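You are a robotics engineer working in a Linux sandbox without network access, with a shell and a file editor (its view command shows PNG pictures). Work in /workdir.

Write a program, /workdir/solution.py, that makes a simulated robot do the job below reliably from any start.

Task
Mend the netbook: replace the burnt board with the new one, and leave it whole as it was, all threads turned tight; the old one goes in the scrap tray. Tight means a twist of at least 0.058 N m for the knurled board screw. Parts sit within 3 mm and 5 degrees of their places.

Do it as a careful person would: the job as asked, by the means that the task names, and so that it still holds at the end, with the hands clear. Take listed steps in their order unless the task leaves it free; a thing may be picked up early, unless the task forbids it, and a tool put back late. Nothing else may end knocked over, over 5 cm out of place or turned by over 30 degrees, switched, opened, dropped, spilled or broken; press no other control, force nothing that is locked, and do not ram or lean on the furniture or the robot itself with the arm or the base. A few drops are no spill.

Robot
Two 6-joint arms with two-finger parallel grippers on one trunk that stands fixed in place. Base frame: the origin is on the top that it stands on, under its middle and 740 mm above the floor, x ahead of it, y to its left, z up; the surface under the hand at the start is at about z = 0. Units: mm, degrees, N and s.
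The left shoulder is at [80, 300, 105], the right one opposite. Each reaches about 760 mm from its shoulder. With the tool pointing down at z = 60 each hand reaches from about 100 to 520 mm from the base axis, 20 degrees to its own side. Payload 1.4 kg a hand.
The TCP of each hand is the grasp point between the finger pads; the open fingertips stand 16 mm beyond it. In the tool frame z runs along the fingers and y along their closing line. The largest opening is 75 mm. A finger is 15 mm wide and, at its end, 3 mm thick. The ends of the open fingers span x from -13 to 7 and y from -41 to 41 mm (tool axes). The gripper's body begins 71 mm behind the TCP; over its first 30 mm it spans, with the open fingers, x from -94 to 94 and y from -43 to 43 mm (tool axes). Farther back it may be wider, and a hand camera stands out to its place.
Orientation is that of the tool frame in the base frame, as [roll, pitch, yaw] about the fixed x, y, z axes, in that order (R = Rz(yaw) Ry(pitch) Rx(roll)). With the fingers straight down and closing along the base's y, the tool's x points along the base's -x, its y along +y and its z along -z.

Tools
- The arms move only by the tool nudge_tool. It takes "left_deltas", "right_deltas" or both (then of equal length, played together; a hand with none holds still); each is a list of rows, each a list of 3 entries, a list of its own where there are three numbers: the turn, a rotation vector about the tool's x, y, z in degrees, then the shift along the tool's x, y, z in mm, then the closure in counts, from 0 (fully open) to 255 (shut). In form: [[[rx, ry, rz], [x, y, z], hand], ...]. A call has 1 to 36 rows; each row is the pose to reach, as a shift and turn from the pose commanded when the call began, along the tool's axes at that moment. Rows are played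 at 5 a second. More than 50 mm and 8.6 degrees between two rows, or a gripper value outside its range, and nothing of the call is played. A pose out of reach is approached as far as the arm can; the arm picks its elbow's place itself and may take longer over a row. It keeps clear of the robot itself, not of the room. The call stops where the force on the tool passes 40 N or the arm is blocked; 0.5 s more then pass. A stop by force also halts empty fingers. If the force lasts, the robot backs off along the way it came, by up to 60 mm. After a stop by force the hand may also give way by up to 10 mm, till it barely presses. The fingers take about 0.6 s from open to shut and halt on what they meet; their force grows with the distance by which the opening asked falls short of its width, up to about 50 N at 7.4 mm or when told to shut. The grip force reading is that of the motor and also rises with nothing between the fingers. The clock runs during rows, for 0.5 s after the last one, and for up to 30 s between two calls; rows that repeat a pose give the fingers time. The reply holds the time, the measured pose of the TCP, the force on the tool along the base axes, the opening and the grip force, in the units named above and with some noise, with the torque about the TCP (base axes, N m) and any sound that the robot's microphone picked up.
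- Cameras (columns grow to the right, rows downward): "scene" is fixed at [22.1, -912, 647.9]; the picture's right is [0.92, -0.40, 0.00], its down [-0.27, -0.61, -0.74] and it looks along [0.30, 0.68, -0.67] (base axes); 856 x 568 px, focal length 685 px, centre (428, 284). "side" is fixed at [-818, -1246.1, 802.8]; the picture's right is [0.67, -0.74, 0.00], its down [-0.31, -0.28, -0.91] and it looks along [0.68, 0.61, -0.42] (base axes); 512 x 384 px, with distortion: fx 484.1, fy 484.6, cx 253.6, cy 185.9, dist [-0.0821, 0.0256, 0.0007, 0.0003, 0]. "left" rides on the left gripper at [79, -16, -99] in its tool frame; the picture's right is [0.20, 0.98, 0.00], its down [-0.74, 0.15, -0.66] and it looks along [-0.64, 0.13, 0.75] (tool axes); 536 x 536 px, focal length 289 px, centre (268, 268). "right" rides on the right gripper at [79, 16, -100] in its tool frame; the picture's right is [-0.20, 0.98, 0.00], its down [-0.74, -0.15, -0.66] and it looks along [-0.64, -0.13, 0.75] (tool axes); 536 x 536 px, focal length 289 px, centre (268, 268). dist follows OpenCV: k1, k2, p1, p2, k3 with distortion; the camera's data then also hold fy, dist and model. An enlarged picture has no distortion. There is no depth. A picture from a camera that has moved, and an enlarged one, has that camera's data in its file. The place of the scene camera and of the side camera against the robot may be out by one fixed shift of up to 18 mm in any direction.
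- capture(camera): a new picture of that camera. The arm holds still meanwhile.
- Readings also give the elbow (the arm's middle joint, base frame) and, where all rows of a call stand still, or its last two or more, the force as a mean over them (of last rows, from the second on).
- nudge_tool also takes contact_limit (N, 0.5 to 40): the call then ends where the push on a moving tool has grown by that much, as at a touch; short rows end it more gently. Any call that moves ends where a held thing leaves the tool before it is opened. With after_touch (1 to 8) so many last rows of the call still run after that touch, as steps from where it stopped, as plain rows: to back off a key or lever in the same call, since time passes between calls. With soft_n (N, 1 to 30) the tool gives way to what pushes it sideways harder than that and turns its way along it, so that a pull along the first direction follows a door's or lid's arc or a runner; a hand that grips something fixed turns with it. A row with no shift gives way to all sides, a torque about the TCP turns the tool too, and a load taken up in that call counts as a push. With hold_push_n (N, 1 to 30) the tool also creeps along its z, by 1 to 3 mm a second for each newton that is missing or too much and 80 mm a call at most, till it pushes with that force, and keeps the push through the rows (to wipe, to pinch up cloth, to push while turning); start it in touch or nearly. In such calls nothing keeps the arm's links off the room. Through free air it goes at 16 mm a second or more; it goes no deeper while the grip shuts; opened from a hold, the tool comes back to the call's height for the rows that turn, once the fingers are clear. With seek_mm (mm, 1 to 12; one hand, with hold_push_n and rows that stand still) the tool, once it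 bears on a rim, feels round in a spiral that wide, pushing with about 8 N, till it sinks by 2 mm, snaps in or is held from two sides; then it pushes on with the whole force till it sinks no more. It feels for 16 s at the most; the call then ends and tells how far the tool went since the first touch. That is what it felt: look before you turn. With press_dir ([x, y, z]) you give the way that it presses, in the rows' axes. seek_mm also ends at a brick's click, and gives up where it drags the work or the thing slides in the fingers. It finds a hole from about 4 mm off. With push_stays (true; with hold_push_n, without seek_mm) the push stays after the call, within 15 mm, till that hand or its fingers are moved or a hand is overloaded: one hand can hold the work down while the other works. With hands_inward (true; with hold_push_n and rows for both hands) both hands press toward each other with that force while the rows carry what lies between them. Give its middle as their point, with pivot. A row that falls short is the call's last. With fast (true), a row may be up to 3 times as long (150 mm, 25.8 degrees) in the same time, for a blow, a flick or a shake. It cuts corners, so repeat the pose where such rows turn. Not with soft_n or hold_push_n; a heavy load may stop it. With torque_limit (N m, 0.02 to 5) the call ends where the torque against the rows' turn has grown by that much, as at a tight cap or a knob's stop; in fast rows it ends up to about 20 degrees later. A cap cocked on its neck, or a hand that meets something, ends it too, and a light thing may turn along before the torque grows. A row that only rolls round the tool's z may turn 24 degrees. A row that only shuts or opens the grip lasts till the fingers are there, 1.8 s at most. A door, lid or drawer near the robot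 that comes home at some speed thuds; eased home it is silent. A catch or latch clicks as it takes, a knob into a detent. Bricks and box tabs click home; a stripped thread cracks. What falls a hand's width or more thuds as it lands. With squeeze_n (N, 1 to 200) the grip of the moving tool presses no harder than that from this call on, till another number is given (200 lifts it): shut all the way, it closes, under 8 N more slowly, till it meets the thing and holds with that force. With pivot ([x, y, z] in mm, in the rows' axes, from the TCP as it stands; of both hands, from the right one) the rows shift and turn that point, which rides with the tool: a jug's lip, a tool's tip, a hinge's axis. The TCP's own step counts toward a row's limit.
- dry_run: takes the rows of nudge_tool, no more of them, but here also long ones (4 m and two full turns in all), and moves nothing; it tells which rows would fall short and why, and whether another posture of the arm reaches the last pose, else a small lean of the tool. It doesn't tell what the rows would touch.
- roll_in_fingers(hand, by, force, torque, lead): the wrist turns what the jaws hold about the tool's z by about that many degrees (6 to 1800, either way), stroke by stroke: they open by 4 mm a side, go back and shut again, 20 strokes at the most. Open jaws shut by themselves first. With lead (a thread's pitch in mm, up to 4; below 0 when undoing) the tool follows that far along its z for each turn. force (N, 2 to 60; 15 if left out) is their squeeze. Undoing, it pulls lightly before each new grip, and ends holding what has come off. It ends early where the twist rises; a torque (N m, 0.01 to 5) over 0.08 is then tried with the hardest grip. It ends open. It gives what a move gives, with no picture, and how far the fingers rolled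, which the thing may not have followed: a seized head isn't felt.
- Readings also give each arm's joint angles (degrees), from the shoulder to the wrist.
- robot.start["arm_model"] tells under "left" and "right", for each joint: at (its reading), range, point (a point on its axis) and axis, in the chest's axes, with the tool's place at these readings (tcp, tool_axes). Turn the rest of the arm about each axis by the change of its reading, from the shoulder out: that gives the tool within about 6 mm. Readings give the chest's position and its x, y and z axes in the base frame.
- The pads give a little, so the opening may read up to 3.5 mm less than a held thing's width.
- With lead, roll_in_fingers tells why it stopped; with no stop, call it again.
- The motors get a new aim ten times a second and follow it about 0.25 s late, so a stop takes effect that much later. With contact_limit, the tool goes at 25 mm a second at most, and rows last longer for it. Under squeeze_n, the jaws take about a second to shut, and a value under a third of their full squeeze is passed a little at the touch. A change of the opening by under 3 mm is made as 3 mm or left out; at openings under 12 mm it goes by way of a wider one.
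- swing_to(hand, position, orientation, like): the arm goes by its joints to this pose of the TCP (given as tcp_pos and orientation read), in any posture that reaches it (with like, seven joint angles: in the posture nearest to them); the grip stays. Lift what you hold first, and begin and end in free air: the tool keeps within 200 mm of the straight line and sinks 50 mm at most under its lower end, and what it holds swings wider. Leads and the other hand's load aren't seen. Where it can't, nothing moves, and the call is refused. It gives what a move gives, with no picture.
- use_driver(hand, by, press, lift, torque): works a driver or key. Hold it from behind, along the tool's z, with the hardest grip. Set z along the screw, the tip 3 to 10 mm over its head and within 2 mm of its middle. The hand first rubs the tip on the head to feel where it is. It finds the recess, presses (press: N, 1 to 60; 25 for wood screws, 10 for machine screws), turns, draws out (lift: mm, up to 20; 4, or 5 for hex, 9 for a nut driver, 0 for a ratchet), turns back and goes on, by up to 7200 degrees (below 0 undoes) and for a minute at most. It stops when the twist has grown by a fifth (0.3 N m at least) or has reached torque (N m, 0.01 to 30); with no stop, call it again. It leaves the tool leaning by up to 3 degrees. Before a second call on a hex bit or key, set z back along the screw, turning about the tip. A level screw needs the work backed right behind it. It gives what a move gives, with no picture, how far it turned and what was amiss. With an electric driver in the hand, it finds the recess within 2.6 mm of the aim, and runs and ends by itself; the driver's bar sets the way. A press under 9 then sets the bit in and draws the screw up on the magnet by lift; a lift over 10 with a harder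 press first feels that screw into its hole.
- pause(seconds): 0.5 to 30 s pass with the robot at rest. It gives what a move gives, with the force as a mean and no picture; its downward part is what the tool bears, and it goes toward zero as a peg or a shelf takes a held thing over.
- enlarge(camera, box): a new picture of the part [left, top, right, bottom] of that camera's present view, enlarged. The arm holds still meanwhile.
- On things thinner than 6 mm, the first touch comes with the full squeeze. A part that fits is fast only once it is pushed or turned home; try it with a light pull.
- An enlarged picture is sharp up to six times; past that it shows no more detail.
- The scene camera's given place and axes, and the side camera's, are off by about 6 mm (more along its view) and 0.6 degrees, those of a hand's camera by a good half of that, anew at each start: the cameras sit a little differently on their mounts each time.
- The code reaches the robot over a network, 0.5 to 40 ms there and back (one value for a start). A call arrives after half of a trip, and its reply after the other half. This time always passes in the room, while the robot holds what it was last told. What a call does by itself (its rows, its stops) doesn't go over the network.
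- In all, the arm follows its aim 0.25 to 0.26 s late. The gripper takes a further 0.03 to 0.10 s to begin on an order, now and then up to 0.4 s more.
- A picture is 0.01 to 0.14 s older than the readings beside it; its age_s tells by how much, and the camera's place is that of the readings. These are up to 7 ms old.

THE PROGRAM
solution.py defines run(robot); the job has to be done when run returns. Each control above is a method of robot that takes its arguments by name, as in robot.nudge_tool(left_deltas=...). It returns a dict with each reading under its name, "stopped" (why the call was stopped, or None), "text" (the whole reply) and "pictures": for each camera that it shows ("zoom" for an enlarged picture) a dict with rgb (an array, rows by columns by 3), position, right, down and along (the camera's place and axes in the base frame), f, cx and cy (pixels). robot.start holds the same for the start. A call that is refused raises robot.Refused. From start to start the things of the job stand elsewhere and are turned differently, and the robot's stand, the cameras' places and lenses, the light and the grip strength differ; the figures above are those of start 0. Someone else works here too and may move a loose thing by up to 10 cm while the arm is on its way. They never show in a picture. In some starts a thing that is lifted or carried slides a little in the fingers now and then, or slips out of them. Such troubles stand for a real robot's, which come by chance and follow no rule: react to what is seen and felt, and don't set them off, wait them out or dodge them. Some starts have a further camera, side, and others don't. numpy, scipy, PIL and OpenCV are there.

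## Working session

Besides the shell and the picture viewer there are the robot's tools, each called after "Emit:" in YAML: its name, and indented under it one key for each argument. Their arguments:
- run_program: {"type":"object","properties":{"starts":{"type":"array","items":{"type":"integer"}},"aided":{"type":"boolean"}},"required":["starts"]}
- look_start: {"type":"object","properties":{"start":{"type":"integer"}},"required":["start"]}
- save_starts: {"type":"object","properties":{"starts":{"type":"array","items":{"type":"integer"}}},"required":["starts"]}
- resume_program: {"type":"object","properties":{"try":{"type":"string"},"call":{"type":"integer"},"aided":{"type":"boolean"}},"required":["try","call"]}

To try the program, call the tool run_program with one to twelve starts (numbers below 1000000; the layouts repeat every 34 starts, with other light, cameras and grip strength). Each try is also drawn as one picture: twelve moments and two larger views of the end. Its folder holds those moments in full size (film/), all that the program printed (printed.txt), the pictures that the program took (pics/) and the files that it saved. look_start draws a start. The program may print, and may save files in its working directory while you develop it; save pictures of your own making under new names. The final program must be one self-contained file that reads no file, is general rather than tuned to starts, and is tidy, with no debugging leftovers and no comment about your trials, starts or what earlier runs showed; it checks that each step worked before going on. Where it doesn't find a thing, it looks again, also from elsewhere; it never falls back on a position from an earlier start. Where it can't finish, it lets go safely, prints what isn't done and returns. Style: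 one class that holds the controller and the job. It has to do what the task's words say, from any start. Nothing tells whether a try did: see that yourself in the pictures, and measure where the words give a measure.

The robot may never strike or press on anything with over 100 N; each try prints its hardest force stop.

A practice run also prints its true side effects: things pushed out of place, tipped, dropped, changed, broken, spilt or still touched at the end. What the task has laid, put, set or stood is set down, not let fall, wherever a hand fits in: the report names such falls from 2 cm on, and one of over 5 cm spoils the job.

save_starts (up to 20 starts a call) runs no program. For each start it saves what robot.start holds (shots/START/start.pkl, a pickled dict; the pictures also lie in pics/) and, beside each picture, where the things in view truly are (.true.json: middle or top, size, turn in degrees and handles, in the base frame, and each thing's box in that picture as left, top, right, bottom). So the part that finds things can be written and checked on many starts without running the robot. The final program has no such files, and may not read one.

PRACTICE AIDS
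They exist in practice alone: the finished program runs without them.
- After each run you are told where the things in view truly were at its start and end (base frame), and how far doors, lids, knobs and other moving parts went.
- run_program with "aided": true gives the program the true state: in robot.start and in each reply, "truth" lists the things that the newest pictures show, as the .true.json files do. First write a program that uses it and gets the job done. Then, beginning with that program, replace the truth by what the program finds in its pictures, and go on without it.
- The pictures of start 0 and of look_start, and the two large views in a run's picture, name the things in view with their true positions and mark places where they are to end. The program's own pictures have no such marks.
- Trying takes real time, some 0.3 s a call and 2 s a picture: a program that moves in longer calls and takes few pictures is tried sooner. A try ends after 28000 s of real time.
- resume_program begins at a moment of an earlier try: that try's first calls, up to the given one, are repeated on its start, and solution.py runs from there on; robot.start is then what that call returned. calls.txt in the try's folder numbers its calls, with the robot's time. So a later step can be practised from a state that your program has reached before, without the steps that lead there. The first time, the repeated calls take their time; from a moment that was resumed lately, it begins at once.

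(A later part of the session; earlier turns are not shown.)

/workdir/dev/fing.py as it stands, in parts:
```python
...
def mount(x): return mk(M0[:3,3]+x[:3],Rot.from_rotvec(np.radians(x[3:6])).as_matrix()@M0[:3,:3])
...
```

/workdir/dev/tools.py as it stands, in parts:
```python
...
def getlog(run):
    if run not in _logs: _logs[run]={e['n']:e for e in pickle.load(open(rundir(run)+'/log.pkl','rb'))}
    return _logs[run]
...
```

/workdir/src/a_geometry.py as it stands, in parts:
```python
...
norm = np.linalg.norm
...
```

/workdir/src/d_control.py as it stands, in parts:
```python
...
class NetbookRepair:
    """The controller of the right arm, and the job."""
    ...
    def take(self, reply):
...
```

```bash
cd /workdir; cat src/e_looking.py src/f_handling.py
```

```text
    # --------------------------------------------------------------------------- looking

    def look(self, at=None, zoom=1.0):
        """A picture from the hand, whole or enlarged round a point, with the gripper masked."""
        hand = self.hand
        if at is None:
            picture = self.robot.capture(camera='right')['pictures']['right']
        else:
            half = np.array([self.lens['cx'], self.lens['cy']])
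            local = apply(inv(hand @ self.mount), at)
            middle = np.clip(half + self.lens['f'] * local[:2] / local[2], half / zoom, 2 * half - half / zoom)
            box = np.r_[middle - half / zoom, middle + half / zoom].round().astype(int).tolist()
            picture = self.robot.enlarge(camera='right', box=box)['pictures']['zoom']
        view = make_view(picture, hand @ self.mount)
        for sign in (-1, 1):
            for part in (FINGER[1:7], np.vstack([FINGER[[0, 1, 6, 7]], FINGER_ROOT])):
                hide(view, apply(hand, finger(part, sign, self.width)))
        hide(view, apply(hand, corners(-43, 0, 104, 130, -95, -69)))
        return view

    def look_at(self, x, y, turn=0, distance=110):
        """Go to where this place on the table is in plain view, and take a picture; None if out of reach."""
        for lean in (0, 10, -10, 20, -20, 30, 40):
            pose = (downward(x, y, 0, self.bearing((x, y)) + turn) @ rigid(turn=(0, -lean, 0))
                    @ rigid((-10, 0, -distance)))
            if self.freedom(pose) > 3 and (pose[0, 3] < 100 or lean >= 30 and pose[0, 3] < 170):
                self.travel(pose)
                if self.opening < WIDEST and not self.load:
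                    self.fingers(WIDEST)
                view = self.look()
                self.update_map(view)
                return view
        return None

    def calibrate_camera(self):
        """Find how the camera sits on the hand, from the outline of the open fingers."""
        view = self.look(apply(self.hand, (0, 0, -10)), 1.6)
        view.camera = self.mount
        view.hidden[:] = 0
        outline, _, normals, _ = in_sight(view, fingers_outline(self.width), np.eye(4))
        shade = cv2.GaussianBlur(np.log(view.image.mean(axis=2) + 10), (0, 0), 2)
        shifts = np.mgrid[-15:15.1:1.5, -9:9.1:1.5, -15:15.1:1.5].reshape(3, -1).T
        pixels = project(view, outline[:, :3] + shifts[:, None])[0]
        contrast = sample(shade, pixels + 5 * normals) - sample(shade, pixels - 5 * normals)
        shift = shifts[np.clip(contrast, -0.5, 0.5).mean(axis=1).argmax()]
        found = fit(view, fingers_outline(self.width), rigid(shift), (10, 0.4), 3, self.mount[:3, 3])
        if found.share > 0.8:
            self.mount = inv(found.pose) @ self.mount
        return found.share > 0.8

    def take_bearings(self, view, landmark=None, slack=(1.5, 0.7), reach=4):
        """Correct the hand's pose, and the view's, by the netbook or by another fixed thing."""
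        if landmark:
            outline = placed(landmark.pose, landmark.outline)
        else:
            seated = [part for part in self.parts if part.seated]
            outline = np.vstack([in_sight(behind(view, seated), CASE, np.eye(4))[0]]
                                + [placed(part.pose, part.outline) for part in seated])
        for scale in (1, 2.5):
            found = fit(view, outline, np.eye(4), np.multiply(slack, scale), reach * scale, self.hand[:3, 3])
            if found.share > 0.5 and found.count > 40:
                (self.learn if found.count > 350 else self.settle)(inv(found.pose) @ self.hand)
                view.camera = self.hand @ self.mount
                return
        raise RuntimeError('the %s is not seen where it should be' % (landmark.name if landmark else 'netbook'))

    def refit(self, view, item):
        """Correct the pose of a thing that is near where it was last seen."""
        for slack, reach in (((2, 1.5), 4), ((6, 6), 10)):
            found = fit(view, item.outline, item.pose, slack, reach, detail=2 if item is self.tray else 0.8)
            if found.share > 0.55 and found.count > 30:
                item.pose = found.pose
                return
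        raise RuntimeError('the %s is not where it was last seen' % item.name)

    def observe(self, item=None, landmark=None):
        """Take a picture, and correct by it the poses of the hand, of its load and of this thing."""
        view = self.look(apply(landmark.pose, (0, 0, landmark.face)), 2.3) if landmark else self.look()
        view = behind(view, [screw for screw in self.screws if screw.pose is not None])
        if self.load:
            if hasattr(self.load, 'seat'):
                self.refit(view, self.load)
                self.grip = inv(self.hand) @ self.load.pose
            view = behind(view, [self.load])
        if landmark or np.all(np.abs(self.hand[:2, 3]) < (90, 130)):
            self.take_bearings(view, landmark)
        if self.load:
            self.load.pose = self.hand @ self.grip
        if item:
            self.refit(view, item)
        return view

    def spot(self, view, item, middle):
        """Seek a thing anywhere near this middle in the picture. Tells whether it is there."""
        coarse = item is self.tray
        slack = (6, 6, 6, 5, 5, 5) if hasattr(item, 'seat') else (8, 8, 2, 1, 1, 6)
        guesses = candidates(view, item.outline, 4 * hasattr(item, 'seat'), item.face, middle, 220,
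                             range(-180, 180, 4) if hasattr(item, 'seat') else range(-90, 90, 4),
                             *((10, 5) if coarse else (4, 2)))
        fits = [fit(view, item.outline, pose, slack, 12 if coarse else 6, detail=2 if coarse else 0.8)
                for pose in guesses + [item.pose] * (item.pose is not None)]
        for found in sorted(fits, key=lambda found: -found.count):
            if (found.share > 0.6 and found.count > 0.25 * len(item.outline) and -12 < found.pose[2, 3] < 40
                    and self.looks_like(view, item, found.pose)):
                item.pose = found.pose
                return True
        return False

    def looks_like(self, view, item, pose):
        """The tray is red, and round its three power chips the burnt board is brown, the new one green."""
        if item is self.tray:
            against_red, against_blue = tint_at(view, apply(pose, rectangle(RED, 0, 0, 124, 150, 14)[:, :3]))
            return against_red < -0.5 and against_blue < 0.4
        if item is self.new or item is self.burnt:
            green = tint_at(view, apply(pose, [(x, y, 1.6) for x in (-33, -16) for y in range(15, 28)]))[0]
            return green > 0.25 if item is self.new else green < 0.25
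        return True

    def lookouts(self):
        """Places all round the arm from which the whole work area is seen, the near ones first."""
        polar = [(250, -100), (250, -60), (400, -50), (230, 25), (250, 65), (390, 50), (430, 30), (540, 35),
                 (300, -10), (390, -80), (520, -35), (520, 55)]
        return [self.shoulder + radius * flat(yaw=angle)[:2, 0] for radius, angle in polar]

    def find(self, item):
        """Look for a thing where it was last seen, then everywhere, and end with it in plain view."""
        for turn in (0, 50, -50):
            for place in ([] if item.pose is None else [item.pose[:2, 3]]) + self.lookouts():
                view = self.look_at(*place, turn)
                if view and self.spot(view, item, place):
                    if norm(item.pose[:2, 3] - place) < 50:
                        return
                    view = self.look_at(*item.pose[:2, 3], turn)
                    if not view or self.spot(view, item, item.pose[:2, 3]):
                        return
        raise RuntimeError('the %s is nowhere to be seen' % item.name)

    def update_map(self, view):
        """Note where the picture shows bare table."""
        image, valid = top_view(view, 0, self.map_middle, MAP_RADIUS, MAP_CELL)
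        bare = valid & (norm(tint(image) - self.table_tint, axis=2) < 0.2)
        cells = np.moveaxis(np.indices(bare.shape), 0, 2) * MAP_CELL - MAP_RADIUS + self.map_middle
        slant = norm(cells - view.camera[:2, 3], axis=2) / view.camera[2, 3]
        self.bare = np.where(valid & (slant < 0.7), bare, self.bare | bare & (slant < 1.6))

    def room_for(self, part, poses):
        """How far from anything else the points of the part would lie at each of these poses."""
        bare = cv2.medianBlur(self.bare.astype(np.uint8), 3)
        for item in self.parts + [self.rack, self.tray]:
            if item is not part and item.pose is not None:
                cells = (apply(item.pose, np.vstack(item.solids))[:, :2] - self.map_middle + MAP_RADIUS) / MAP_CELL
                cv2.fillConvexPoly(bare, cv2.convexHull(cells[:, ::-1].round().astype(np.int32)), 0)
        room = MAP_CELL * cv2.distanceTransform(bare, cv2.DIST_L2, 5)
        points = np.vstack([np.mgrid[low[0]:high[0]:5j, low[1]:high[1]:8j, 0:1].reshape(3, -1).T
                            for low, high in (solid[[0, -1]] for solid in part.solids)])
        cells = (np.array([apply(pose, points)[:, :2] for pose in poses]) - self.map_middle + MAP_RADIUS) / MAP_CELL
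        return sample(room, cells[..., ::-1])

    # -------------------------------------------------------------------- handling parts

    def line_up(self, goal, tolerance, item=None, landmark=None, radius=50):
        """Look and correct until the hand is at the goal, which is a function of what is seen."""
        for attempt in range(10):
            self.observe(item, landmark)
            miss = gap(goal(), self.hand)
            sideways = norm(miss[:2]) + radius * np.radians(abs(miss[5]))
            if max(sideways, abs(miss[2]) / 2.5, norm(miss[3:5]) / 2.5) < tolerance * (1 + attempt / 8):
                return
            self.creep(goal())
        raise RuntimeError('the hand does not come to rest at its aim')

    def within_reach(self, hand):
        return min(self.freedom(hand), self.freedom(raised(hand, max(0, CRUISE - hand[2, 3])))) > 2

    def choose_grip(self, part, pose, goals, leans=range(0, 45, 5)):
        """The most upright grip (the tool in the part's axes, and the width) that also reaches a goal."""
        for lean in leans:
            for *place, width in part.grips:
                grip = pinch(*place, lean)
                if self.within_reach(pose @ grip) and (not goals or self.goal_for(grip, goals) is not None):
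                    return grip, width
        return None

    def goal_for(self, grip, goals):
        return next((goal for goal in goals if tilt_of(grip) < 18 and self.within_reach(goal @ grip)), None)

    def hold(self, item, width, squeeze):
        self.fingers(0, squeeze_n=squeeze)
        if not -4 < self.width - width < 2:
            self.fingers(width + 8)
            raise RuntimeError('the fingers did not close properly on the %s' % item.name)
        self.load, self.grip, self.held_width = item, inv(self.hand) @ item.pose, self.width
        item.seated = False

    def let_go(self):
        self.relax()
        self.load = None
        self.fingers(min(self.width + 9, WIDEST))
        self.move(raised(self.hand, 30))

    def pick(self, part, goals=()):
        """Find a part, grip it and lift it clear."""
        if not part.seated:
            self.find(part)
        choice = self.choose_grip(part, part.pose, goals) or self.choose_grip(part, part.pose, ())
        if not choice:
            raise RuntimeError('the %s is out of reach' % part.name)
        grip, width = choice
        self.travel(raised(part.pose @ grip, 32))
        self.opening = width + (8 if part.seated and width > 40 else 14)
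        seated, part.seated = part.seated, False
        self.observe(part)
        part.seated = seated
        self.move(raised(part.pose @ grip, 15))
        self.line_up(lambda: raised(part.pose @ grip, 15), 1.5, part, radius=20)
        self.move(part.pose @ grip, 5)
        self.line_up(lambda: part.pose @ grip, 0.8, part, radius=20)
        self.hold(part, width, 35)
        self.move(raised(self.hand, 14), 3)
        self.observe()

    def set_down(self, pose):
        """Lower the load until it rests about at this pose, and let go."""
        part = self.load
        self.move(raised(pose @ inv(self.grip), 6), 6)
        self.press(3, 16)
        self.let_go()
        self.observe(part)

    def free_place(self, goals):
        """A pose on the bare table for the load that wastes little room, and from where it reaches a goal."""
        part = self.load
        places = [flat(*self.shoulder, 0, angle) @ flat(radius) for radius in range(175, 400, 14)
                  for angle in range(-120, 71, 3)]
        turns = [flat(yaw=yaw) for yaw in range(-180, 180, 15)]
        poses = [place @ turn for place in places if place[0, 3] < 60 and place[1, 3] < 280 for turn in turns]
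        room = self.room_for(part, poses)
        for index in np.argsort(0.1 * room.mean(axis=1) - np.minimum(room.min(axis=1), 22)):
            hand = poses[index] @ inv(self.grip)
            if (room[index].min() > 10 and self.freedom(hand) > 8 and self.within_reach(hand)
                    and self.choose_grip(part, poses[index], goals, [0])):
                return poses[index]
        raise RuntimeError('there is no free place for the %s' % part.name)

    def park(self, goals):
        """Set the load down on the bare table."""
        for _ in range(4):
            pose = self.free_place(goals)
            self.travel(raised(pose @ inv(self.grip), 42))
            self.update_map(self.observe())
            if self.room_for(self.load, [pose]).min() > 6:
                return self.set_down(pose)
        raise RuntimeError('the places chosen for the %s were not free' % self.load.name)

    def fetch(self, part, goals):
        """Get a part into the hand so that it can be put at one of the goals, and give that goal."""
        for _ in range(3):
            if not self.load:
                self.pick(part, goals)
            goal = self.goal_for(inv(self.grip), goals)
            if goal is not None:
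                return goal
            self.park(goals)
        raise RuntimeError('no grip brings the %s to its place' % part.name)

    def set_aside(self, part):
        if not self.load:
            self.pick(part, [part.seat] * part.seated)
        self.park([part.seat])

    def clear_rack(self):
        """Move the new board if it lies on the screw rack or hard to reach, and find the rack."""
        if not self.load:
            self.find(self.new)
        if (self.load or self.rack.pose is None or not self.choose_grip(self.new, self.new.pose, [self.new.seat])
                or np.all(np.abs(apply(inv(self.new.pose) @ self.rack.pose, RACK_HOLES)) < (75, 90, 50), axis=1).any()):
            self.set_aside(self.new)
        self.find(self.rack)
        self.rack.pose = flat(*self.rack.pose[:2, 3], 0, yaw_of(self.rack.pose))

    def scrap(self):
        """Lay the burnt board in the scrap tray."""
        if not self.load:
            self.find(self.tray)
        goal = self.fetch(self.burnt, [self.tray.pose @ flat(0, 0, 4, yaw) for yaw in (0, 180)])
        inside = inv(self.tray.pose) @ goal
        self.travel(raised(goal @ inv(self.grip), 40))
        try:
            self.line_up(lambda: raised(self.tray.pose @ inside @ inv(self.grip), 36), 3, self.tray)
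        except RuntimeError:
            if self.load:
                self.park(())
            raise
        self.set_down(self.tray.pose @ inside)
        self.observe(self.tray)
        rim = apply(inv(self.tray.pose) @ self.burnt.pose, self.burnt.solids[0])
        if np.any(np.abs(rim) > (68, 81, 16)):
            raise RuntimeError('the burnt board does not lie flat in the tray')

    def is_home(self, part):
        miss = gap(part.pose, part.seat)
        return norm(miss[:2]) < 1.8 and miss[2] < 1.3 and norm(miss[3:]) < 2

    def install(self, part):
        """Put a part onto its pins or into its guides, and press it home."""
        self.fetch(part, [part.seat])
        self.travel(raised(part.seat @ inv(self.grip), 25))
        self.observe()
        self.move(raised(part.seat @ inv(self.grip), 9), 6)
        self.line_up(lambda: raised(part.seat @ inv(self.grip), 8), 0.7)
        self.press(4, 12)
        self.observe()
        if part.pose[2, 3] - part.seat[2, 3] < 3 and 'click' not in self.sounds:
            self.press(part.push - 4, 6)
            self.observe()
        if not self.is_home(part):
            raise RuntimeError('the %s did not go home' % part.name)
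        self.let_go()
        self.observe(part)
        part.seated = self.is_home(part)
        if not part.seated:
            raise RuntimeError('the %s does not sit in its place' % part.name)
```

```bash
cd /workdir; cat src/g_screws.py src/h_job.py; cat dev/harness.py; cat dev/build.sh dev/ed.py dev/tr.sh
```

```text
    # ---------------------------------------------------------------------------- screws

    def see_head(self, screw, radius=4):
        """Measure a screw's place and turn in an enlarged picture. Gives by how much it had turned."""
        view = self.look(screw.pose[:3, 3], 5)
        view.hidden[:] = 0
        pose = find_cross(view, screw.pose, radius)
        if pose is None:
            raise RuntimeError('the %s is not where it should be' % screw.name)
        ray = pose[:3, 3] - view.camera[:3, 3]
        trust = (1, 1, 1) if screw is self.load else (1, 1, 0.05)
        pose[:3, 3] += ray * np.dot(trust * ray, screw.pose[:3, 3] - pose[:3, 3]) / np.dot(trust * ray, ray)
        turn, screw.pose = wrap(yaw_of(pose) - yaw_of(screw.pose)), pose
        if screw is self.load:
            self.grip = inv(self.hand) @ pose
        return turn

    @staticmethod
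    def on_head(hole, height, yaw):
        """The tool's pose for gripping a screw whose head stands this high over its hole."""
        return pinch(hole[0], hole[1], hole[2] + max(2.3, height + 1.5), yaw)

    def stroke_ends(self, hole):
        """The least and the greatest yaw of the strokes at this hole."""
        middle = self.bearing(hole)
        middle += np.mean([self.joints_for(self.on_head(hole, 0, middle + turn))[5] for turn in (-100, 100)])
        return middle - STROKE / 2, middle + STROKE / 2

    def straddle(self, screw, hole, height, yaw, landmark=None):
        """Bring the open fingers round the head of a screw."""
        self.travel(raised(self.on_head(hole, height, yaw), 20))
        self.fingers(19)
        self.line_up(lambda: raised(self.on_head(hole, height, yaw), 16), 1.8, landmark=landmark, radius=5)
        screw.pose = flat(*hole) @ flat(z=height + HEAD)
        self.see_head(screw)
        height = screw.pose[2, 3] - hole[2] - HEAD
        self.move(self.on_head(hole, height, yaw), 5)
        self.line_up(lambda: self.on_head(hole, height, yaw), 0.7, landmark=landmark, radius=5)
        self.see_head(screw)

    def roll(self, hole, heights, yaws, opening):
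        """Shut or open the fingers, and then turn them about a screw's axis."""
        count = int(abs(yaws[1] - yaws[0]) / (23 if opening else 16)) + 2
        rows = [self.aim_for(raised(self.on_head(hole, height, yaw), 0))
                for height, yaw in np.linspace((heights[0], yaws[0]), (heights[1], yaws[1]), count)[1:]]
        self.opening = opening
        self.send([self.command] + rows, fast=True, squeeze_n=55)

    def stroke(self, screw, hole, start, end):
        """Turn a screw, let go and turn back. Gives by how much it fell short, and the twist that was read."""
        height = screw.pose[2, 3] - hole[2] - HEAD
        after = float(np.clip(height + PITCH * (end - start) / 360, 0, PITCH * TURNS))
        self.roll(hole, (height, after), (start, end), 0)
        twist = self.reply['right_moment'][2]
        if not 6 < self.width < 12:
            raise RuntimeError('the fingers lost the head of the %s' % screw.name)
        self.roll(hole, (after, after), (end, start), 19)
        screw.pose = flat(*hole) @ flat(z=after + HEAD, yaw=yaw_of(screw.pose) + end - start)
        self.line_up(lambda: self.on_head(hole, after, start), 1.5, radius=0)
        return abs(self.see_head(screw)), twist

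    def lift_screw(self, screw, landmark=None):
        """Grip the screw between the fingers and pull lightly. Tells whether it came out."""
        self.hold(screw, 10, 45)
        pose = screw.pose
        self.observe(landmark=landmark)
        screw.pose = pose
        self.see_head(screw)
        start = self.hand
        for _ in range(5):
            self.send([raised(self.command, 2)])
            if self.upthrust < -9:
                break
        self.see_head(screw)
        if screw.pose[2, 3] - pose[2, 3] < 4:
            self.move(start)
            self.load, screw.pose = None, pose
            self.fingers(19)
            return False
        self.move(raised(start, 20), 5)
        return True

    def insert(self, hole, yaw, depth, landmark=None):
        """Put the shank of the screw in the fingers this deep into a hole.

        Where it meets the rim instead, the touch tells how far along the line of sight the hole truly is.
        """
        screw, aim, touches = self.load, hole, []

        def above(height, shift=(0, 0)):
            upright = flat(*aim, yaw) @ flat(*shift, height + SHANK + HEAD)
            return upright @ flat(yaw=-yaw_of(inv(self.grip))) @ inv(self.grip)

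        self.travel(above(12))
        self.observe(landmark=landmark)
        self.see_head(screw)
        for shift in SEARCH:
            self.move(above(3, shift), 5)
            self.line_up(lambda: above(2.8, shift), 0.4, landmark=landmark, radius=0)
            self.press(3, depth + 6)
            camera = self.observe(landmark=landmark).camera[:3, 3]
            self.see_head(screw)
            touches.append(screw.pose[2, 3] - HEAD - SHANK - hole[2])
            if touches[-1] < max(0, *touches) - 0.65 * depth:
                return
            aim = hole + (camera - hole) * max(touches) / (camera - hole)[2]
            self.move(raised(self.hand, 5), 5)
        raise RuntimeError('the %s does not go into its hole' % screw.name)

    def undo(self, index):
        """Unscrew a screw from the burnt board and stand it in the rack."""
        screw, hole = self.screws[index], apply(self.burnt.pose, SCREW_HOLES[index])
        if not self.load:
            low, high = self.stroke_ends(hole)
            self.straddle(screw, hole, 0, low)
            left = TURNS - max(0, screw.pose[2, 3] - hole[2] - HEAD - 0.8) / PITCH
            while left > 0 or not self.lift_screw(screw):
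                if left < -3:
                    raise RuntimeError('the %s does not come loose' % screw.name)
                self.stroke(screw, hole, low, high)
                left -= STROKE / 360
        stand = apply(self.rack.pose, RACK_HOLES[index])
        self.insert(stand, self.bearing(stand), SHANK, self.rack)
        self.let_go()
        self.observe(landmark=self.rack)
        screw.pose = flat(*stand) @ flat(z=HEAD)
        self.see_head(screw)

    def set_screw(self, index):
        """Take a screw from the rack and stand it in its hole in the new board."""
        screw, hole = self.screws[index], apply(self.new.pose, SCREW_HOLES[index])
        if not self.load:
            stand = apply(self.rack.pose, RACK_HOLES[index])
            self.straddle(screw, stand, 0, self.bearing(stand), self.rack)
            if not self.lift_screw(screw, self.rack):
                raise RuntimeError('the %s does not come out of the rack' % screw.name)
        self.insert(hole, self.bearing(hole), SHANK - PITCH * TURNS)
        self.let_go()

    def tighten(self, index):
        """Turn a screw down until the fingers slip on its head, and measure the twist that this takes."""
        screw, hole = self.screws[index], apply(self.new.pose, SCREW_HOLES[index])
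        low, high = self.stroke_ends(hole)
        self.straddle(screw, hole, PITCH * TURNS, high)
        slips = 0
        for _ in range(18):
            shortfall, _ = self.stroke(screw, hole, high, low)
            slips = slips + 1 if shortfall > 20 else 0
            if slips == 2:
                break
        if slips < 2 or screw.pose[2, 3] - hole[2] - HEAD > 1.2:
            raise RuntimeError('the %s does not draw tight' % screw.name)
        twists = []
        for opening in (19, 0):
            readings = []
            for start in np.linspace(high, low, 9)[:-1]:
                self.roll(hole, (0, 0), (start, start - STROKE / 8), opening)
                readings.append(self.reply['right_moment'][2])
            self.roll(hole, (0, 0), (low, high), 19)
            twists.append(np.mean(readings))
        screw.twist = twists[1] - twists[0]
        if screw.twist < TIGHT:
            raise RuntimeError('the %s took a twist of only %.3f N m' % (screw.name, screw.twist))

    # ------------------------------------------------------------------------------- job

    def get_ready(self):
        """Calibrate the camera, find the netbook, and calibrate the arm by looking at it from all sides."""
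        self.base, self.offsets, self.play, self.samples = np.eye(4), np.zeros(6), np.zeros(6), []
        self.opening = WIDEST
        for radius, angle in ((230, -62), (230, -85), (230, 50), (300, -70)):
            self.travel(flat(*self.shoulder, 0, angle) @ downward(radius, 0, 100, -28))
            if self.calibrate_camera():
                break
        else:
            raise RuntimeError('the camera does not see the fingers clearly')
        for radius, angle in ((210, 0), (210, 25), (210, -25), (290, 0)):
            self.travel(flat(*self.shoulder, 0, angle) @ downward(radius, 0, 140, 0))
            view = self.look()
            guesses = candidates(view, NETBOOK, 0, 20, self.hand[:2, 3], 180, range(-180, 180, 3))
            found = max((fit(view, NETBOOK, pose, (10, 4), 8, self.hand[:3, 3]) for pose in guesses),
                        key=lambda found: found.count)
            if found.share > 0.5 and found.count > 400:
                break
        else:
            raise RuntimeError('the netbook is nowhere to be seen')
        hand = inv(found.pose) @ self.hand
        self.base = inv(flat(*found.pose[:2, 3], 0, yaw_of(found.pose)))
        self.learn(hand)
        self.map_middle = self.shoulder
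        views = []
        for place in ((-20, 0, 125, -45), (20, 20, 80, -90), (0, 0, 70, 0), (0, -40, 70, 45), (0, 60, 100, 90)):
            self.travel(downward(*place))
            views.append(self.look())
            self.take_bearings(views[-1], slack=(4, 2), reach=6)
        ring = rectangle(LIGHT, 0, 0, 230, 310, 0, spacing=5)
        self.table_tint = np.median(np.vstack([tint(sample(view.image, in_sight(view, ring, np.eye(4))[1]))
                                               for view in views]), axis=0)
        for view in views:
            self.update_map(view)

    def survey(self):
        """Look round for bare table, the tray, the rack and the new board."""
        for place in self.lookouts()[6::-1]:
            view = self.look_at(*place)
            for item in (self.new, self.rack, self.tray):
                if view and item.pose is None:
                    self.spot(view, item, place)

    def inspect(self):
        """Check from above that all parts sit in their places."""
        self.travel(downward(0, 10, 110, -90))
        self.fingers(WIDEST)
        view = self.observe()
        for part in (self.new, self.cooler, self.battery):
            self.refit(view, part)
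            miss = gap(part.pose, part.seat)
            if norm(miss[:3]) > 3 or norm(miss[3:]) > 5:
                raise RuntimeError('the %s is out of its place' % part.name)

    def steps(self):
        steps = [('finding the netbook', self.get_ready), ('looking round', self.survey),
                 ('clearing the screw rack', self.clear_rack),
                 ('taking the battery out', self.set_aside, self.battery),
                 ('taking the cooler off', self.set_aside, self.cooler)]
        steps += [('undoing screw %d' % (index + 1), self.undo, index) for index in range(3)]
        steps += [('scrapping the burnt board', self.scrap), ('fitting the new board', self.install, self.new)]
        for index in range(3):
            steps += [('setting screw %d' % (index + 1), self.set_screw, index),
                      ('tightening screw %d' % (index + 1), self.tighten, index)]
        return steps + [('fitting the cooler', self.install, self.cooler),
                        ('fitting the battery', self.install, self.battery), ('the last check', self.inspect)]

    def attempt(self, name, action, *arguments):
        """Do a step, and again if something goes wrong. Tells whether it worked."""
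        for _ in range(5):
            try:
                action(*arguments)
                return True
            except (RuntimeError, self.robot.Refused) as trouble:
                print('Trouble in %s: %s.' % (name, trouble))
        return False

    def withdraw(self):
        """Set down whatever is still held, and lift the hand clear."""
        if self.load:
            self.press(3, CRUISE + 20)
            self.let_go()
        self.move(raised(self.hand, max(0, 100 - self.hand[2, 3])))

    def repair(self):
        steps = self.steps()
        while steps and self.attempt(*steps[0]):
            steps.pop(0)
        self.attempt('withdrawing', self.withdraw)
        print('Not done: %s.' % ', '.join(step[0] for step in steps) if steps else 'The netbook is mended.')


def run(robot):
    NetbookRepair(robot).repair()

# ======== development harness
import pickle, time, os, traceback, sys
np.set_printoptions(precision=2,suppress=True,linewidth=220)
TR=open('trace.txt','w',buffering=1); SPY=[None]
def tr(*a): print(SPY[0].n,*a,file=TR)
class Spy:
    def __init__(s,robot,n=0): s._r=robot; s.start=robot.start; s.Refused=robot.Refused; s.n=n; s.log=[]; s.job=None; s.truth=None; SPY[0]=s
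    def __getattr__(s,name):
        def call(**k):
            j=s.job; cmd=j.command.copy(); s.n+=1
            r=getattr(s._r,name)(**k); s.truth=r.get('truth')
            e=dict(n=s.n,name=name,args=k,cmd=cmd,reply={a:b for a,b in r.items() if a not in('pictures','text') and not a.startswith('left')})
            if r.get('heard') or r.get('stopped'): tr('!!',r.get('heard'),r.get('stopped'))
            odd=[l for l in r['text'].split('\n') if l and not l.startswith(('left_','right_','clock','chest','right joints allow','heard'))]
            if odd and name not in ('capture','enlarge'): tr('??',odd)
            if r.get('pictures'):
                p=dict(list(r['pictures'].values())[0]); os.makedirs('v',exist_ok=True); cv2.imwrite('v/%d.jpg'%s.n,p.pop('rgb')[...,::-1],[cv2.IMWRITE_JPEG_QUALITY,96,cv2.IMWRITE_JPEG_SAMPLING_FACTOR,0x111111])
                e.update(pic=p,hand=j.hand,mount=j.mount,joints=j.joints,width=j.width)
            s.log.append(e); return r
        return call
    def true(s,name): return [(t['centre'],t['yaw'],t['tilt']) for t in s.truth or [] if name in t['name'] and 'centre' in t]
def P6(T): return None if T is None else np.r_[T[:3,3],tilt_of(T),yaw_of(T)]
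FITS=[]
_fit=fit
def fit(*a,**k):
    f=_fit(*a,**k); FITS.append('%d/%.2f'%(f.count,f.share)); return f
def traced(name,after):
    if not hasattr(NetbookRepair,name): return
    orig=getattr(NetbookRepair,name)
    def w(j,*a,**k):
        n=len(FITS); pre=SimpleNamespace(hand=j.hand,grip=j.grip,n=SPY[0].n,poses=[getattr(x,'pose',None) for x in a])
        try: r=orig(j,*a,**k)
        except RuntimeError as e: tr('  ',name,'FAILED',e,FITS[n:][-6:]); raise
        tr('  ',name,*after(j,pre,a,r,' '.join(FITS[n:][-6:]))); return r
    setattr(NetbookRepair,name,w)
traced('calibrate_camera',lambda j,p,a,r,f:(f,j.mount[:3,3]))
traced('take_bearings',lambda j,p,a,r,f:(f,gap(j.hand,p.hand),'at',P6(j.hand)))
traced('refit',lambda j,p,a,r,f:(a[1].name,f,gap(a[1].pose,p.poses[1]),'at',P6(a[1].pose)))
traced('spot',lambda j,p,a,r,f:(a[1].name,r,f,P6(a[1].pose) if r else ''))
traced('see_head',lambda j,p,a,r,f:(f,gap(a[0].pose,p.poses[0]),'at',P6(a[0].pose),'grip',j.grip[:3,3] if j.load else ''))
traced('line_up',lambda j,p,a,r,f:('calls',SPY[0].n-p.n,gap(a[0](),j.hand)))
traced('press',lambda j,p,a,r,f:(a,'calls',SPY[0].n-p.n,gap(j.hand,p.hand)[:3],'F',j.reply['right_contact_force'],'over %.1f'%(j.read[2,3]-j.command[2,3]),j.sounds))
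traced('travel',lambda j,p,a,r,f:(P6(a[0]),'miss',gap(a[0],j.hand)[:3],'lag',j.lag,'F',j.reply['right_contact_force']))
traced('hold',lambda j,p,a,r,f:(a[0].name,j.width,j.reply['right_finger_force']))
traced('roll',lambda j,p,a,r,f:(P6(j.hand),j.width,j.reply['right_finger_force'],'F',j.reply['right_contact_force'],'Mz',j.reply['right_moment'][2],'t',j.reply['clock']))
traced('tighten',lambda j,p,a,r,f:('twist',getattr(j.screws[a[0]],'twist',None)))
traced('free_place',lambda j,p,a,r,f:(P6(r),j.room_for(j.load,[r]).min()))
traced('lift_screw',lambda j,p,a,r,f:(r,))
def checkpoint(job,label):
    pickle.dump({k:v for k,v in vars(job).items() if k!='robot'},open('state_%d.pkl'%job.robot.n,'wb')); tr('## checkpoint',label,'t',job.reply['clock'])
def session(robot,body,resume=None):
    spy=Spy(robot,resume[1] if resume else 0)
    if resume:
        job=NetbookRepair.__new__(NetbookRepair); vars(job).update(pickle.load(open('/workdir/runs/%s/state_%d.pkl'%resume,'rb'))); job.robot=spy
        for items,m in (([job.battery],BATTERY),([job.cooler],COOLER),([job.burnt,job.new],BOARD),([job.rack],RACK),([job.tray],TRAY),(job.screws,SCREW)):
            for it in items: vars(it).update(m)
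    else: job=NetbookRepair(spy)
    spy.job=job; t=time.time()
    try: body(job)
    except Exception: print(traceback.format_exc()[-200:]); tr(traceback.format_exc())
    checkpoint(job,'end'); pickle.dump(spy.log,open('log.pkl','wb')); print('real time',round(time.time()-t),'cpu',round(time.process_time()))
def whole(j,until=None,skip=()):
    j.done=getattr(j,'done',[])
    for step in j.steps():
        if step[0] in j.done or any(s in step[0] for s in skip): continue
        tr('====',step[0])
        if not j.attempt(*step): print('GAVE UP at',step[0]); return
        j.done.append(step[0]); checkpoint(j,'after '+step[0])
        if until and until in step[0]: return
    j.withdraw(); print('mended; twists',[round(float(getattr(s,'twist',0)),3) for s in j.screws])
#!/bin/bash
# usage: build.sh [extra dev files...]
cd /workdir; cat src/*.py "$@" > solution.py; python3 -m py_compile solution.py
import re
def sub(f,a,b):
    p='/workdir/src/'+[x for x in __import__('os').listdir('/workdir/src') if x.startswith(f)][0] if len(f)==1 else f
    s=open(p).read(); assert s.count(a)==1,(f,a,s.count(a)); open(p,'w').write(s.replace(a,b))
def method(f,name,text):
    """replace a whole def (method or function)"""
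    p='/workdir/src/'+[x for x in __import__('os').listdir('/workdir/src') if x.startswith(f)][0]
    L=open(p).read().split('\n'); i=[k for k,l in enumerate(L) if re.match(r'(    )?def %s\('%name,l)]; assert len(i)==1,name
    i=i[0]; ind=len(L[i])-len(L[i].lstrip()); k=i+1
    while k<len(L) and (not L[k].strip() or len(L[k])-len(L[k].lstrip())>ind): k+=1
    while not L[k-1].strip(): k-=1
    L[i:k]=text.strip('\n').split('\n') if text else []; open(p,'w').write('\n'.join(L))
#!/bin/bash
# tr.sh run from to [grep -v pattern]
awk -v a=$2 -v b=$3 '$1>=a && $1<=b' /workdir/runs/$1/trace.txt | grep -v "${4:-xxxxx}" | sed -e 's/  */ /g; s/\[ /[/g; s/take_bearings/tb/' | cut -c1-150
```

```bash
cd /workdir; cat dev/t8.py; cat dev/tools.py; cat dev/x6.py; cat dev/x.py; ls runs | tail -30
```

```text
exec(open('/workdir/dev/tools.py').read()); exec(open('/workdir/src/d_control.py').read())
import re
D=[]
for run,s in (('017_start0',0),('017_start1',1),('015_start0',0)):
    j=NetbookRepair(SimpleNamespace(start=pickle.load(open('/workdir/shots/%d/start.pkl'%s,'rb')))); L=getlog(run); prev=None
    for n in sorted(L):
        e=L[n]
        if e['name']!='nudge_tool' or n+1 not in L or (run=='015_start0' and n>240): continue
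        j.take(e['reply']); q=j.joints; c=j.solve(L[n+1]['cmd'],q); r=e['reply']
        J=j.chain(q)[1]; tau=J[:3].T@r['right_contact_force']*57.3/1000+J[3:].T@r['right_moment']
        if prev and len(e['args']['right_deltas'])==1 and 'pic' in L[n-1] and 'pic' in L[n+1] and 'squeeze_n' not in e['args']:
            D.append((s*10000+n,prev[0],prev[1],q,c,prev[2],tau))
        prev=(q,c,tau)
pickle.dump(D,open('/tmp/D.pkl','wb')); print(len(D))
im=np.full((600,1800,3),255,np.uint8)
for k in range(6):
    for row in range(2):
        ox,oy=k*300+150,row*300+150
        for g in (-1,-.5,0,.5,1):
            cv2.line(im,(ox-145,int(oy+g*130)),(ox+145,int(oy+g*130)),(200,200,200) if g else (0,0,0)); cv2.line(im,(int(ox+g*130),oy-145),(int(ox+g*130),oy+145),(200,200,200) if g else (0,0,0))
        for n,q0,c0,q1,c1,t0,t1 in D:
            x=(c1-q0)[k] if row==0 else (c1-c0)[k]; y=(q1-q0)[k]
            cv2.circle(im,(int(ox+130*np.clip(x,-1.1,1.1)),int(oy-130*np.clip(y,-1.1,1.1))),2,(0,0,255) if n<10000 else (255,0,0),-1)
cv2.imwrite('/workdir/view/m1.jpg',im)
for n,q0,c0,q1,c1,t0,t1 in D:
    if 742<n<762: print(n,'dc',(c1-c0)[:5],'dq',(q1-q0)[:5],'lag',(c1-q1)[:5],'tau',t1[:4])
import pickle,json,time,glob,sys
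for f in sorted(glob.glob('/workdir/src/[abc]_*.py')): exec(open(f).read())
np.set_printoptions(precision=2,suppress=True,linewidth=200)
_logs={}
def rundir(run): return glob.glob('/workdir/runs/%s*'%run)[0] if not glob.glob('/workdir/runs/%s'%run) else '/workdir/runs/%s'%run
def getlog(run):
    if run not in _logs: _logs[run]={e['n']:e for e in pickle.load(open(rundir(run)+'/log.pkl','rb'))}
    return _logs[run]
def getview(run,n,mask=True):
    e=getlog(run)[n]; p=dict(e['pic'],rgb=cv2.imread(glob.glob(rundir(run)+'/v/%d.*'%n)[0])[...,::-1]); h=e['hand']
    v=make_view(p,h@e['mount']); v.rgb=p['rgb']; v.hand=h; v.mount=e['mount']; v.width=e['width']
    if mask:
        for sign in (-1,1):
            for part in (FINGER[1:7], np.vstack([FINGER[[0, 1, 6, 7]], FINGER_ROOT])): hide(v, apply(h, finger(part, sign, e['width'])))
        hide(v, apply(h, corners(-43, 0, 104, 130, -95, -69)))
    return v
def overlay(v,items,s=1.5):
    im=cv2.resize(v.rgb[...,::-1],None,fx=s,fy=s,interpolation=cv2.INTER_CUBIC)
    for o,T in items:
        rows,px,n,sc=in_sight(v,o,T)
        if not len(px): continue
        off,ok=edge_offsets(v,rows[:,6:9],px,n,np.maximum(.8*sc,1.5)); ok&=abs(off/sc)<1.6*np.maximum(.25,.5/sc)
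        for u,k in zip((px+.5)*s,ok): cv2.circle(im,(int(u[0]),int(u[1])),1,(255,255,0) if k else (0,0,255),-1)
    return im
def tile(ims,cols,out='/workdir/view/m1.jpg'):
    ims=list(ims); ims+=[np.zeros_like(ims[0])]*(-len(ims)%cols)
    cv2.imwrite(out,np.vstack([np.hstack(ims[i:i+cols]) for i in range(0,len(ims),cols)]),[cv2.IMWRITE_JPEG_QUALITY,90])
def shape_fit(views,fn,x0,spans=(5,3,2,1,.8),prior=.02):
    """fn(x)->outline with a constant number of rows"""
    x=np.array(x0,float)
    for span in spans:
        O=fn(x); O=np.c_[O,np.arange(len(O))]; M=[]
        for v in views:
            rows,px,n,sc=in_sight(v,O,np.eye(4))
            if len(rows)==0: continue
            off,ok=edge_offsets(v,rows[:,6:9],px,n,np.maximum(span*sc,1.5)); M.append((v,rows[ok,10].astype(int),(px+off[:,None]*n)[ok],n[ok],sc[ok]))
        def res(y):
            P=fn(y)[:,:3]; return np.concatenate([np.sum((project(v,P[i])[0]-e)*n,1)/sc for v,i,e,n,sc in M]+[(y-x0)*prior])
        s=least_squares(res,x,loss='cauchy',f_scale=span/4); x=s.x
    return x,len(s.fun),float(np.median(abs(s.fun)))
def urect(col,x,y,dx,dy,z,side=ANY,n=20,trim=.08,omit=()):
    O=rectangle(col,0,0,1,1,0,side,trim,(1-2*trim)/n,omit); O[:,:3]=O[:,:3]*[dx,dy,1]+[x,y,z]; return O
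def ucirc(col,x,y,r,z,side=ANY):
    O=circle(col,0,0,1,0,side,.3); O[:,:3]=O[:,:3]*r+[x,y,z]; return O
def body(j):
    screw,hole=j.screws[0],apply(j.new.pose,SCREW_HOLES[0]); low,high=j.stroke_ends(hole)
    j.straddle(screw,hole,3,high)
    def roll(h,yaws,opening,**k):
        count=int(abs(yaws[1]-yaws[0])/(23 if opening else 16))+2
        rows=[j.aim_for(j.on_head(hole,h,yaw)) for yaw in np.linspace(*yaws,count)[1:]]
        j.opening=opening
        try: j.send([j.command]+rows,squeeze_n=55,**k); st=False
        except RuntimeError as e: st=True
        tr('R',yaws,P6(j.hand),j.width,'Mz',j.reply['right_moment'][2],'F',j.reply['right_contact_force'],j.reply['clock']); return st
    for k in range(13):
        h=max(0,3-.31*k)
        if roll(h,(high,low),0,torque_limit=0.07,fast=True): break
        roll(h,(low,high),19,fast=True); j.line_up(lambda:j.on_head(hole,h,high),1.5,radius=0)
    for k in range(4): j.send([j.command]); tr('S',P6(j.hand),j.reply['right_moment'][2],j.lag)
    j.fingers(19); tr('O',P6(j.hand),j.reply['right_moment'][2],j.lag)
    y=low+(yaw_of(j.hand)-low)%360
    roll(0,(y,high),19,fast=True); j.line_up(lambda:j.on_head(hole,0,high),1.5,radius=0)
    screw.pose=flat(*hole)@flat(z=HEAD); j.see_head(screw)
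    y=high
    for o,n in ((19,6),(0,20)):
        for k in range(n): roll(0,(y,y-6),o); y-=6
def run(robot): session(robot,body,('017_start1',544))
def run(robot): session(robot,whole)
003_start3
004_start0
005_start0
005_start4
006_start4
007_start4
008_start0
009_start0
010_start0
011_start0
012_start0
013_start0
014_start0
014_start1
015_start0
015_start1
016_start0
017_start0
017_start1
018_start1
019_start1
020_start1
```

```bash
cd /workdir; cat > dev/t9.py <<'E'
exec(open('/workdir/dev/tools.py').read()); exec(open('/workdir/src/d_control.py').read())
run,s='017_start0',0
j=NetbookRepair(SimpleNamespace(start=pickle.load(open('/workdir/shots/%d/start.pkl'%s,'rb')))); L=getlog(run); M=j.mount.copy()
d=[]
for n in sorted(L):
    e=L[n]
    if e['name']=='nudge_tool': j.take(e['reply']); rows=len(e['args']['right_deltas'])
    elif 'pic' in e:
        d.append((n,rows,*(np.array(e['pic']['position'])-(j.read@M)[:3,3]),e['pic'].get('age_s',0)))
        if len(d)<2: print(e['reply'],e['pic'])
d=np.array(d); m=norm(d[:,2:5],axis=1); print(np.percentile(m,[10,50,90,99,100])); print(d[np.argsort(-m)[:8]])
D=pickle.load(open('/tmp/D.pkl','rb'))
for k in range(6):
    X=np.array([[(c1-c0)[k],(c0-q0)[k],1] for n,q0,c0,q1,c1,t0,t1 in D]); y=np.array([(q1-q0)[k] for n,q0,c0,q1,c1,t0,t1 in D])
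    ok=abs(X[:,0])<1.5; w=np.linalg.lstsq(X[ok],y[ok],rcond=None)[0]; print(k,w,np.std((X@w-y)[ok]),np.std(y[ok]),np.std(X[ok],axis=0))
E
python3 dev/t9.py; python3 dev/t8.py
```

```text
{'stopped': None, '1.60 times; it has an f, cx and cy of its own': '', 'truth': [{'name': 'new board', 'centre': [408.0, 28.0, 16.0], 'size': [126.0, 96.0, 13.0], 'yaw': -103.0, 'tilt': 0, 'foot_top_z': [10.0, 23.0]}, {'name': 'knurled board screw', 'centre': [403.0, -167.0, 19.0], 'size': [10.0, 10.0, 18.0], 'yaw': -90.0, 'tilt': 0, 'foot_top_z': [11.0, 28.0]}, {'name': 'knurled board screw', 'centre': [336.0, -167.0, 19.0], 'size': [10.0, 10.0, 18.0], 'yaw': -90.0, 'tilt': 0, 'foot_top_z': [11.0, 28.0]}, {'name': 'knurled board screw', 'centre': [336.0, -272.0, 19.0], 'size': [10.0, 10.0, 18.0], 'yaw': -90.0, 'tilt': 0, 'foot_top_z': [11.0, 28.0]}, {'name': 'netbook cooler', 'centre': [382.0, -303.0, 20.0], 'size': [130.0, 64.0, 16.0], 'yaw': -90.0, 'tilt': 0, 'foot_top_z': [12.0, 28.0]}, {'name': 'netbook battery', 'centre': [289.0, -257.0, 18.0], 'size': [160.0, 73.0, 16.0], 'yaw': -90.0, 'tilt': 0, 'foot_top_z': [10.0, 26.0]}, {'name': 'burnt board', 'centre': [366.0, -219.0, 21.0], 'size': [126.0, 96.0, 13.0], 'yaw': -90.0, 'tilt': 0, 'foot_top_z': [15.0, 28.0]}, {'name': 'scrap', 'top': [354.0, -526.0, 4.0], 'size': [159.0, 134.0], 'yaw': -112.0}, {'name': 'red power plug', 'centre': [292.0, 223.0, 6.0], 'size': [12.0, 12.0, 46.0], 'yaw': 180.0, 'tilt': 90, 'foot_top_z': [0.0, 12.0]}, {'name': 'yellow network plug', 'centre': [327.0, 167.0, 7.0], 'size': [15.0, 13.0, 48.0], 'yaw': 180.0, 'tilt': 90, 'foot_top_z': [0.0, 13.0]}, {'name': 'scrap tray', 'centre': [354.0, -526.0, 13.0], 'size': [165.0, 140.0, 26.0], 'yaw': -112.0, 'tilt': 0, 'foot_top_z': [0.0, 26.0]}, {'name': 'wiring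 chart', 'centre': [603.0, 375.0, 133.0], 'size': [420.0, 193.0, 265.0], 'yaw': -90.0, 'tilt': 0, 'foot_top_z': [0.0, 265.0]}, {'name': 'black power plug', 'centre': [222.0, 218.0, 6.0], 'size': [12.0, 12.0, 46.0], 'yaw': 180.0, 'tilt': 90, 'foot_top_z': [0.0, 12.0]}, {'name': 'green data plug', 'centre': [257.0, 163.0, 5.0], 'size': [17.0, 10.0, 46.0], 'yaw': 180.0, 'tilt': 90, 'foot_top_z': [0.0, 10.0]}, {'name': 'blue data plug', 'centre': [187.0, 173.0, 5.0], 'size': [17.0, 10.0, 46.0], 'yaw': 180.0, 'tilt': 90, 'foot_top_z': [0.0, 10.0]}, {'name': 'foam pad', 'centre': [395.0, -2.0, 5.0], 'size': [136.0, 104.0, 10.0], 'yaw': -79.0, 'tilt': 0, 'foot_top_z': [0.0, 10.0]}]} {'position': array([ 184.6, -424.7,  199.5]), 'right': array([ 0.98, -0.2 , -0.  ]), 'down': array([-0.15, -0.74,  0.66]), 'along': array([-0.13, -0.64, -0.76]), 'f': 462.2, 'cx': 267.2, 'cy': 259.2, 'age_s': 0.028}
[0.17 0.36 0.55 0.84 1.08]
[[1001.      1.      0.34   -0.93   -0.43    0.05]
 [ 844.      1.      0.57   -0.52   -0.74    0.03]
 [ 845.      1.      0.57   -0.62   -0.64    0.04]
 [ 668.     11.      0.22   -0.46   -0.69    0.03]
 [1000.      1.      0.04   -0.73   -0.43    0.04]
 [ 667.     11.      0.12   -0.46   -0.69    0.05]
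 [1075.      1.      0.33   -0.59   -0.19    0.02]
 [ 385.     29.      0.1    -0.36   -0.57    0.02]]
0 [0.8  0.36 0.01] 0.1064718028645834 0.22711137508464999 [0.22 0.16 0.  ]
1 [0.68 0.48 0.03] 0.1431157095729546 0.3494905721843814 [0.38 0.26 0.  ]
2 [ 0.88  0.48 -0.02] 0.23351789146646743 0.5187404227885769 [0.45 0.29 0.  ]
3 [0.79 0.32 0.  ] 0.20955056044857281 0.4550040743929807 [0.44 0.34 0.  ]
4 [ 0.66  0.19 -0.02] 0.11644899446699955 0.21894035560474842 [0.25 0.22 0.  ]
5 [0.5  0.52 0.02] 0.14865043009823845 0.3117602106399248 [0.31 0.3  0.  ]
210
743 dc [-0.17 -0.63  0.54 -0.55 -0.01] dq [-0.1  -0.67  0.63 -0.76  0.02] lag [-0.3  -0.26  0.24 -0.25 -0.08] tau [ 0.11 -0.39 -2.26 -1.89]
745 dc [-0.18  0.4  -0.44  0.41 -0.05] dq [-0.16  0.06 -0.33  0.17  0.01] lag [-0.32  0.09  0.12 -0.01 -0.14] tau [0.2  0.36 1.5  1.21]
747 dc [-0.04  0.13  0.12  0.14 -0.05] dq [-0.08  0.16  0.08  0.16 -0.01] lag [-0.28  0.06  0.16 -0.04 -0.18] tau [ 0.6  -0.43 -0.37 -0.06]
749 dc [ 0.28  0.02  0.05 -0.09 -0.07] dq [ 0.14  0.09  0.28 -0.17 -0.1 ] lag [-0.14 -0.   -0.07  0.04 -0.15] tau [-0.34 -0.02  0.19  0.23]
751 dc [ 0.07  0.1  -0.4   0.2  -0.05] dq [ 0.09 -0.03 -0.15  0.08  0.  ] lag [-0.15  0.13 -0.33  0.16 -0.19] tau [-0.14  0.62  1.33  0.85]
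753 dc [ 0.09 -0.02 -0.27  0.19 -0.06] dq [ 0.14  0.03 -0.68  0.46 -0.01] lag [-0.2   0.08  0.09 -0.11 -0.24] tau [-0.32  0.4   1.47  1.12]
755 dc [-0.06  0.01  0.4  -0.21 -0.06] dq [-0.12 -0.    0.27 -0.08 -0.21] lag [-0.14  0.09  0.21 -0.23 -0.1 ] tau [ 0.1  -0.66 -0.35  0.11]
757 dc [-0.11 -0.1   0.29 -0.3   0.24] dq [-0.03 -0.04  0.46 -0.32  0.1 ] lag [-0.21  0.02  0.04 -0.21  0.04] tau [-0.29 -0.59 -1.17 -0.71]
759 dc [-0.12  0.06 -0.3   0.28  0.14] dq [-0.05 -0.04 -0.01 -0.04 -0.  ] lag [-0.28  0.13 -0.25  0.11  0.18] tau [0.68 1.11 2.28 1.48]
```

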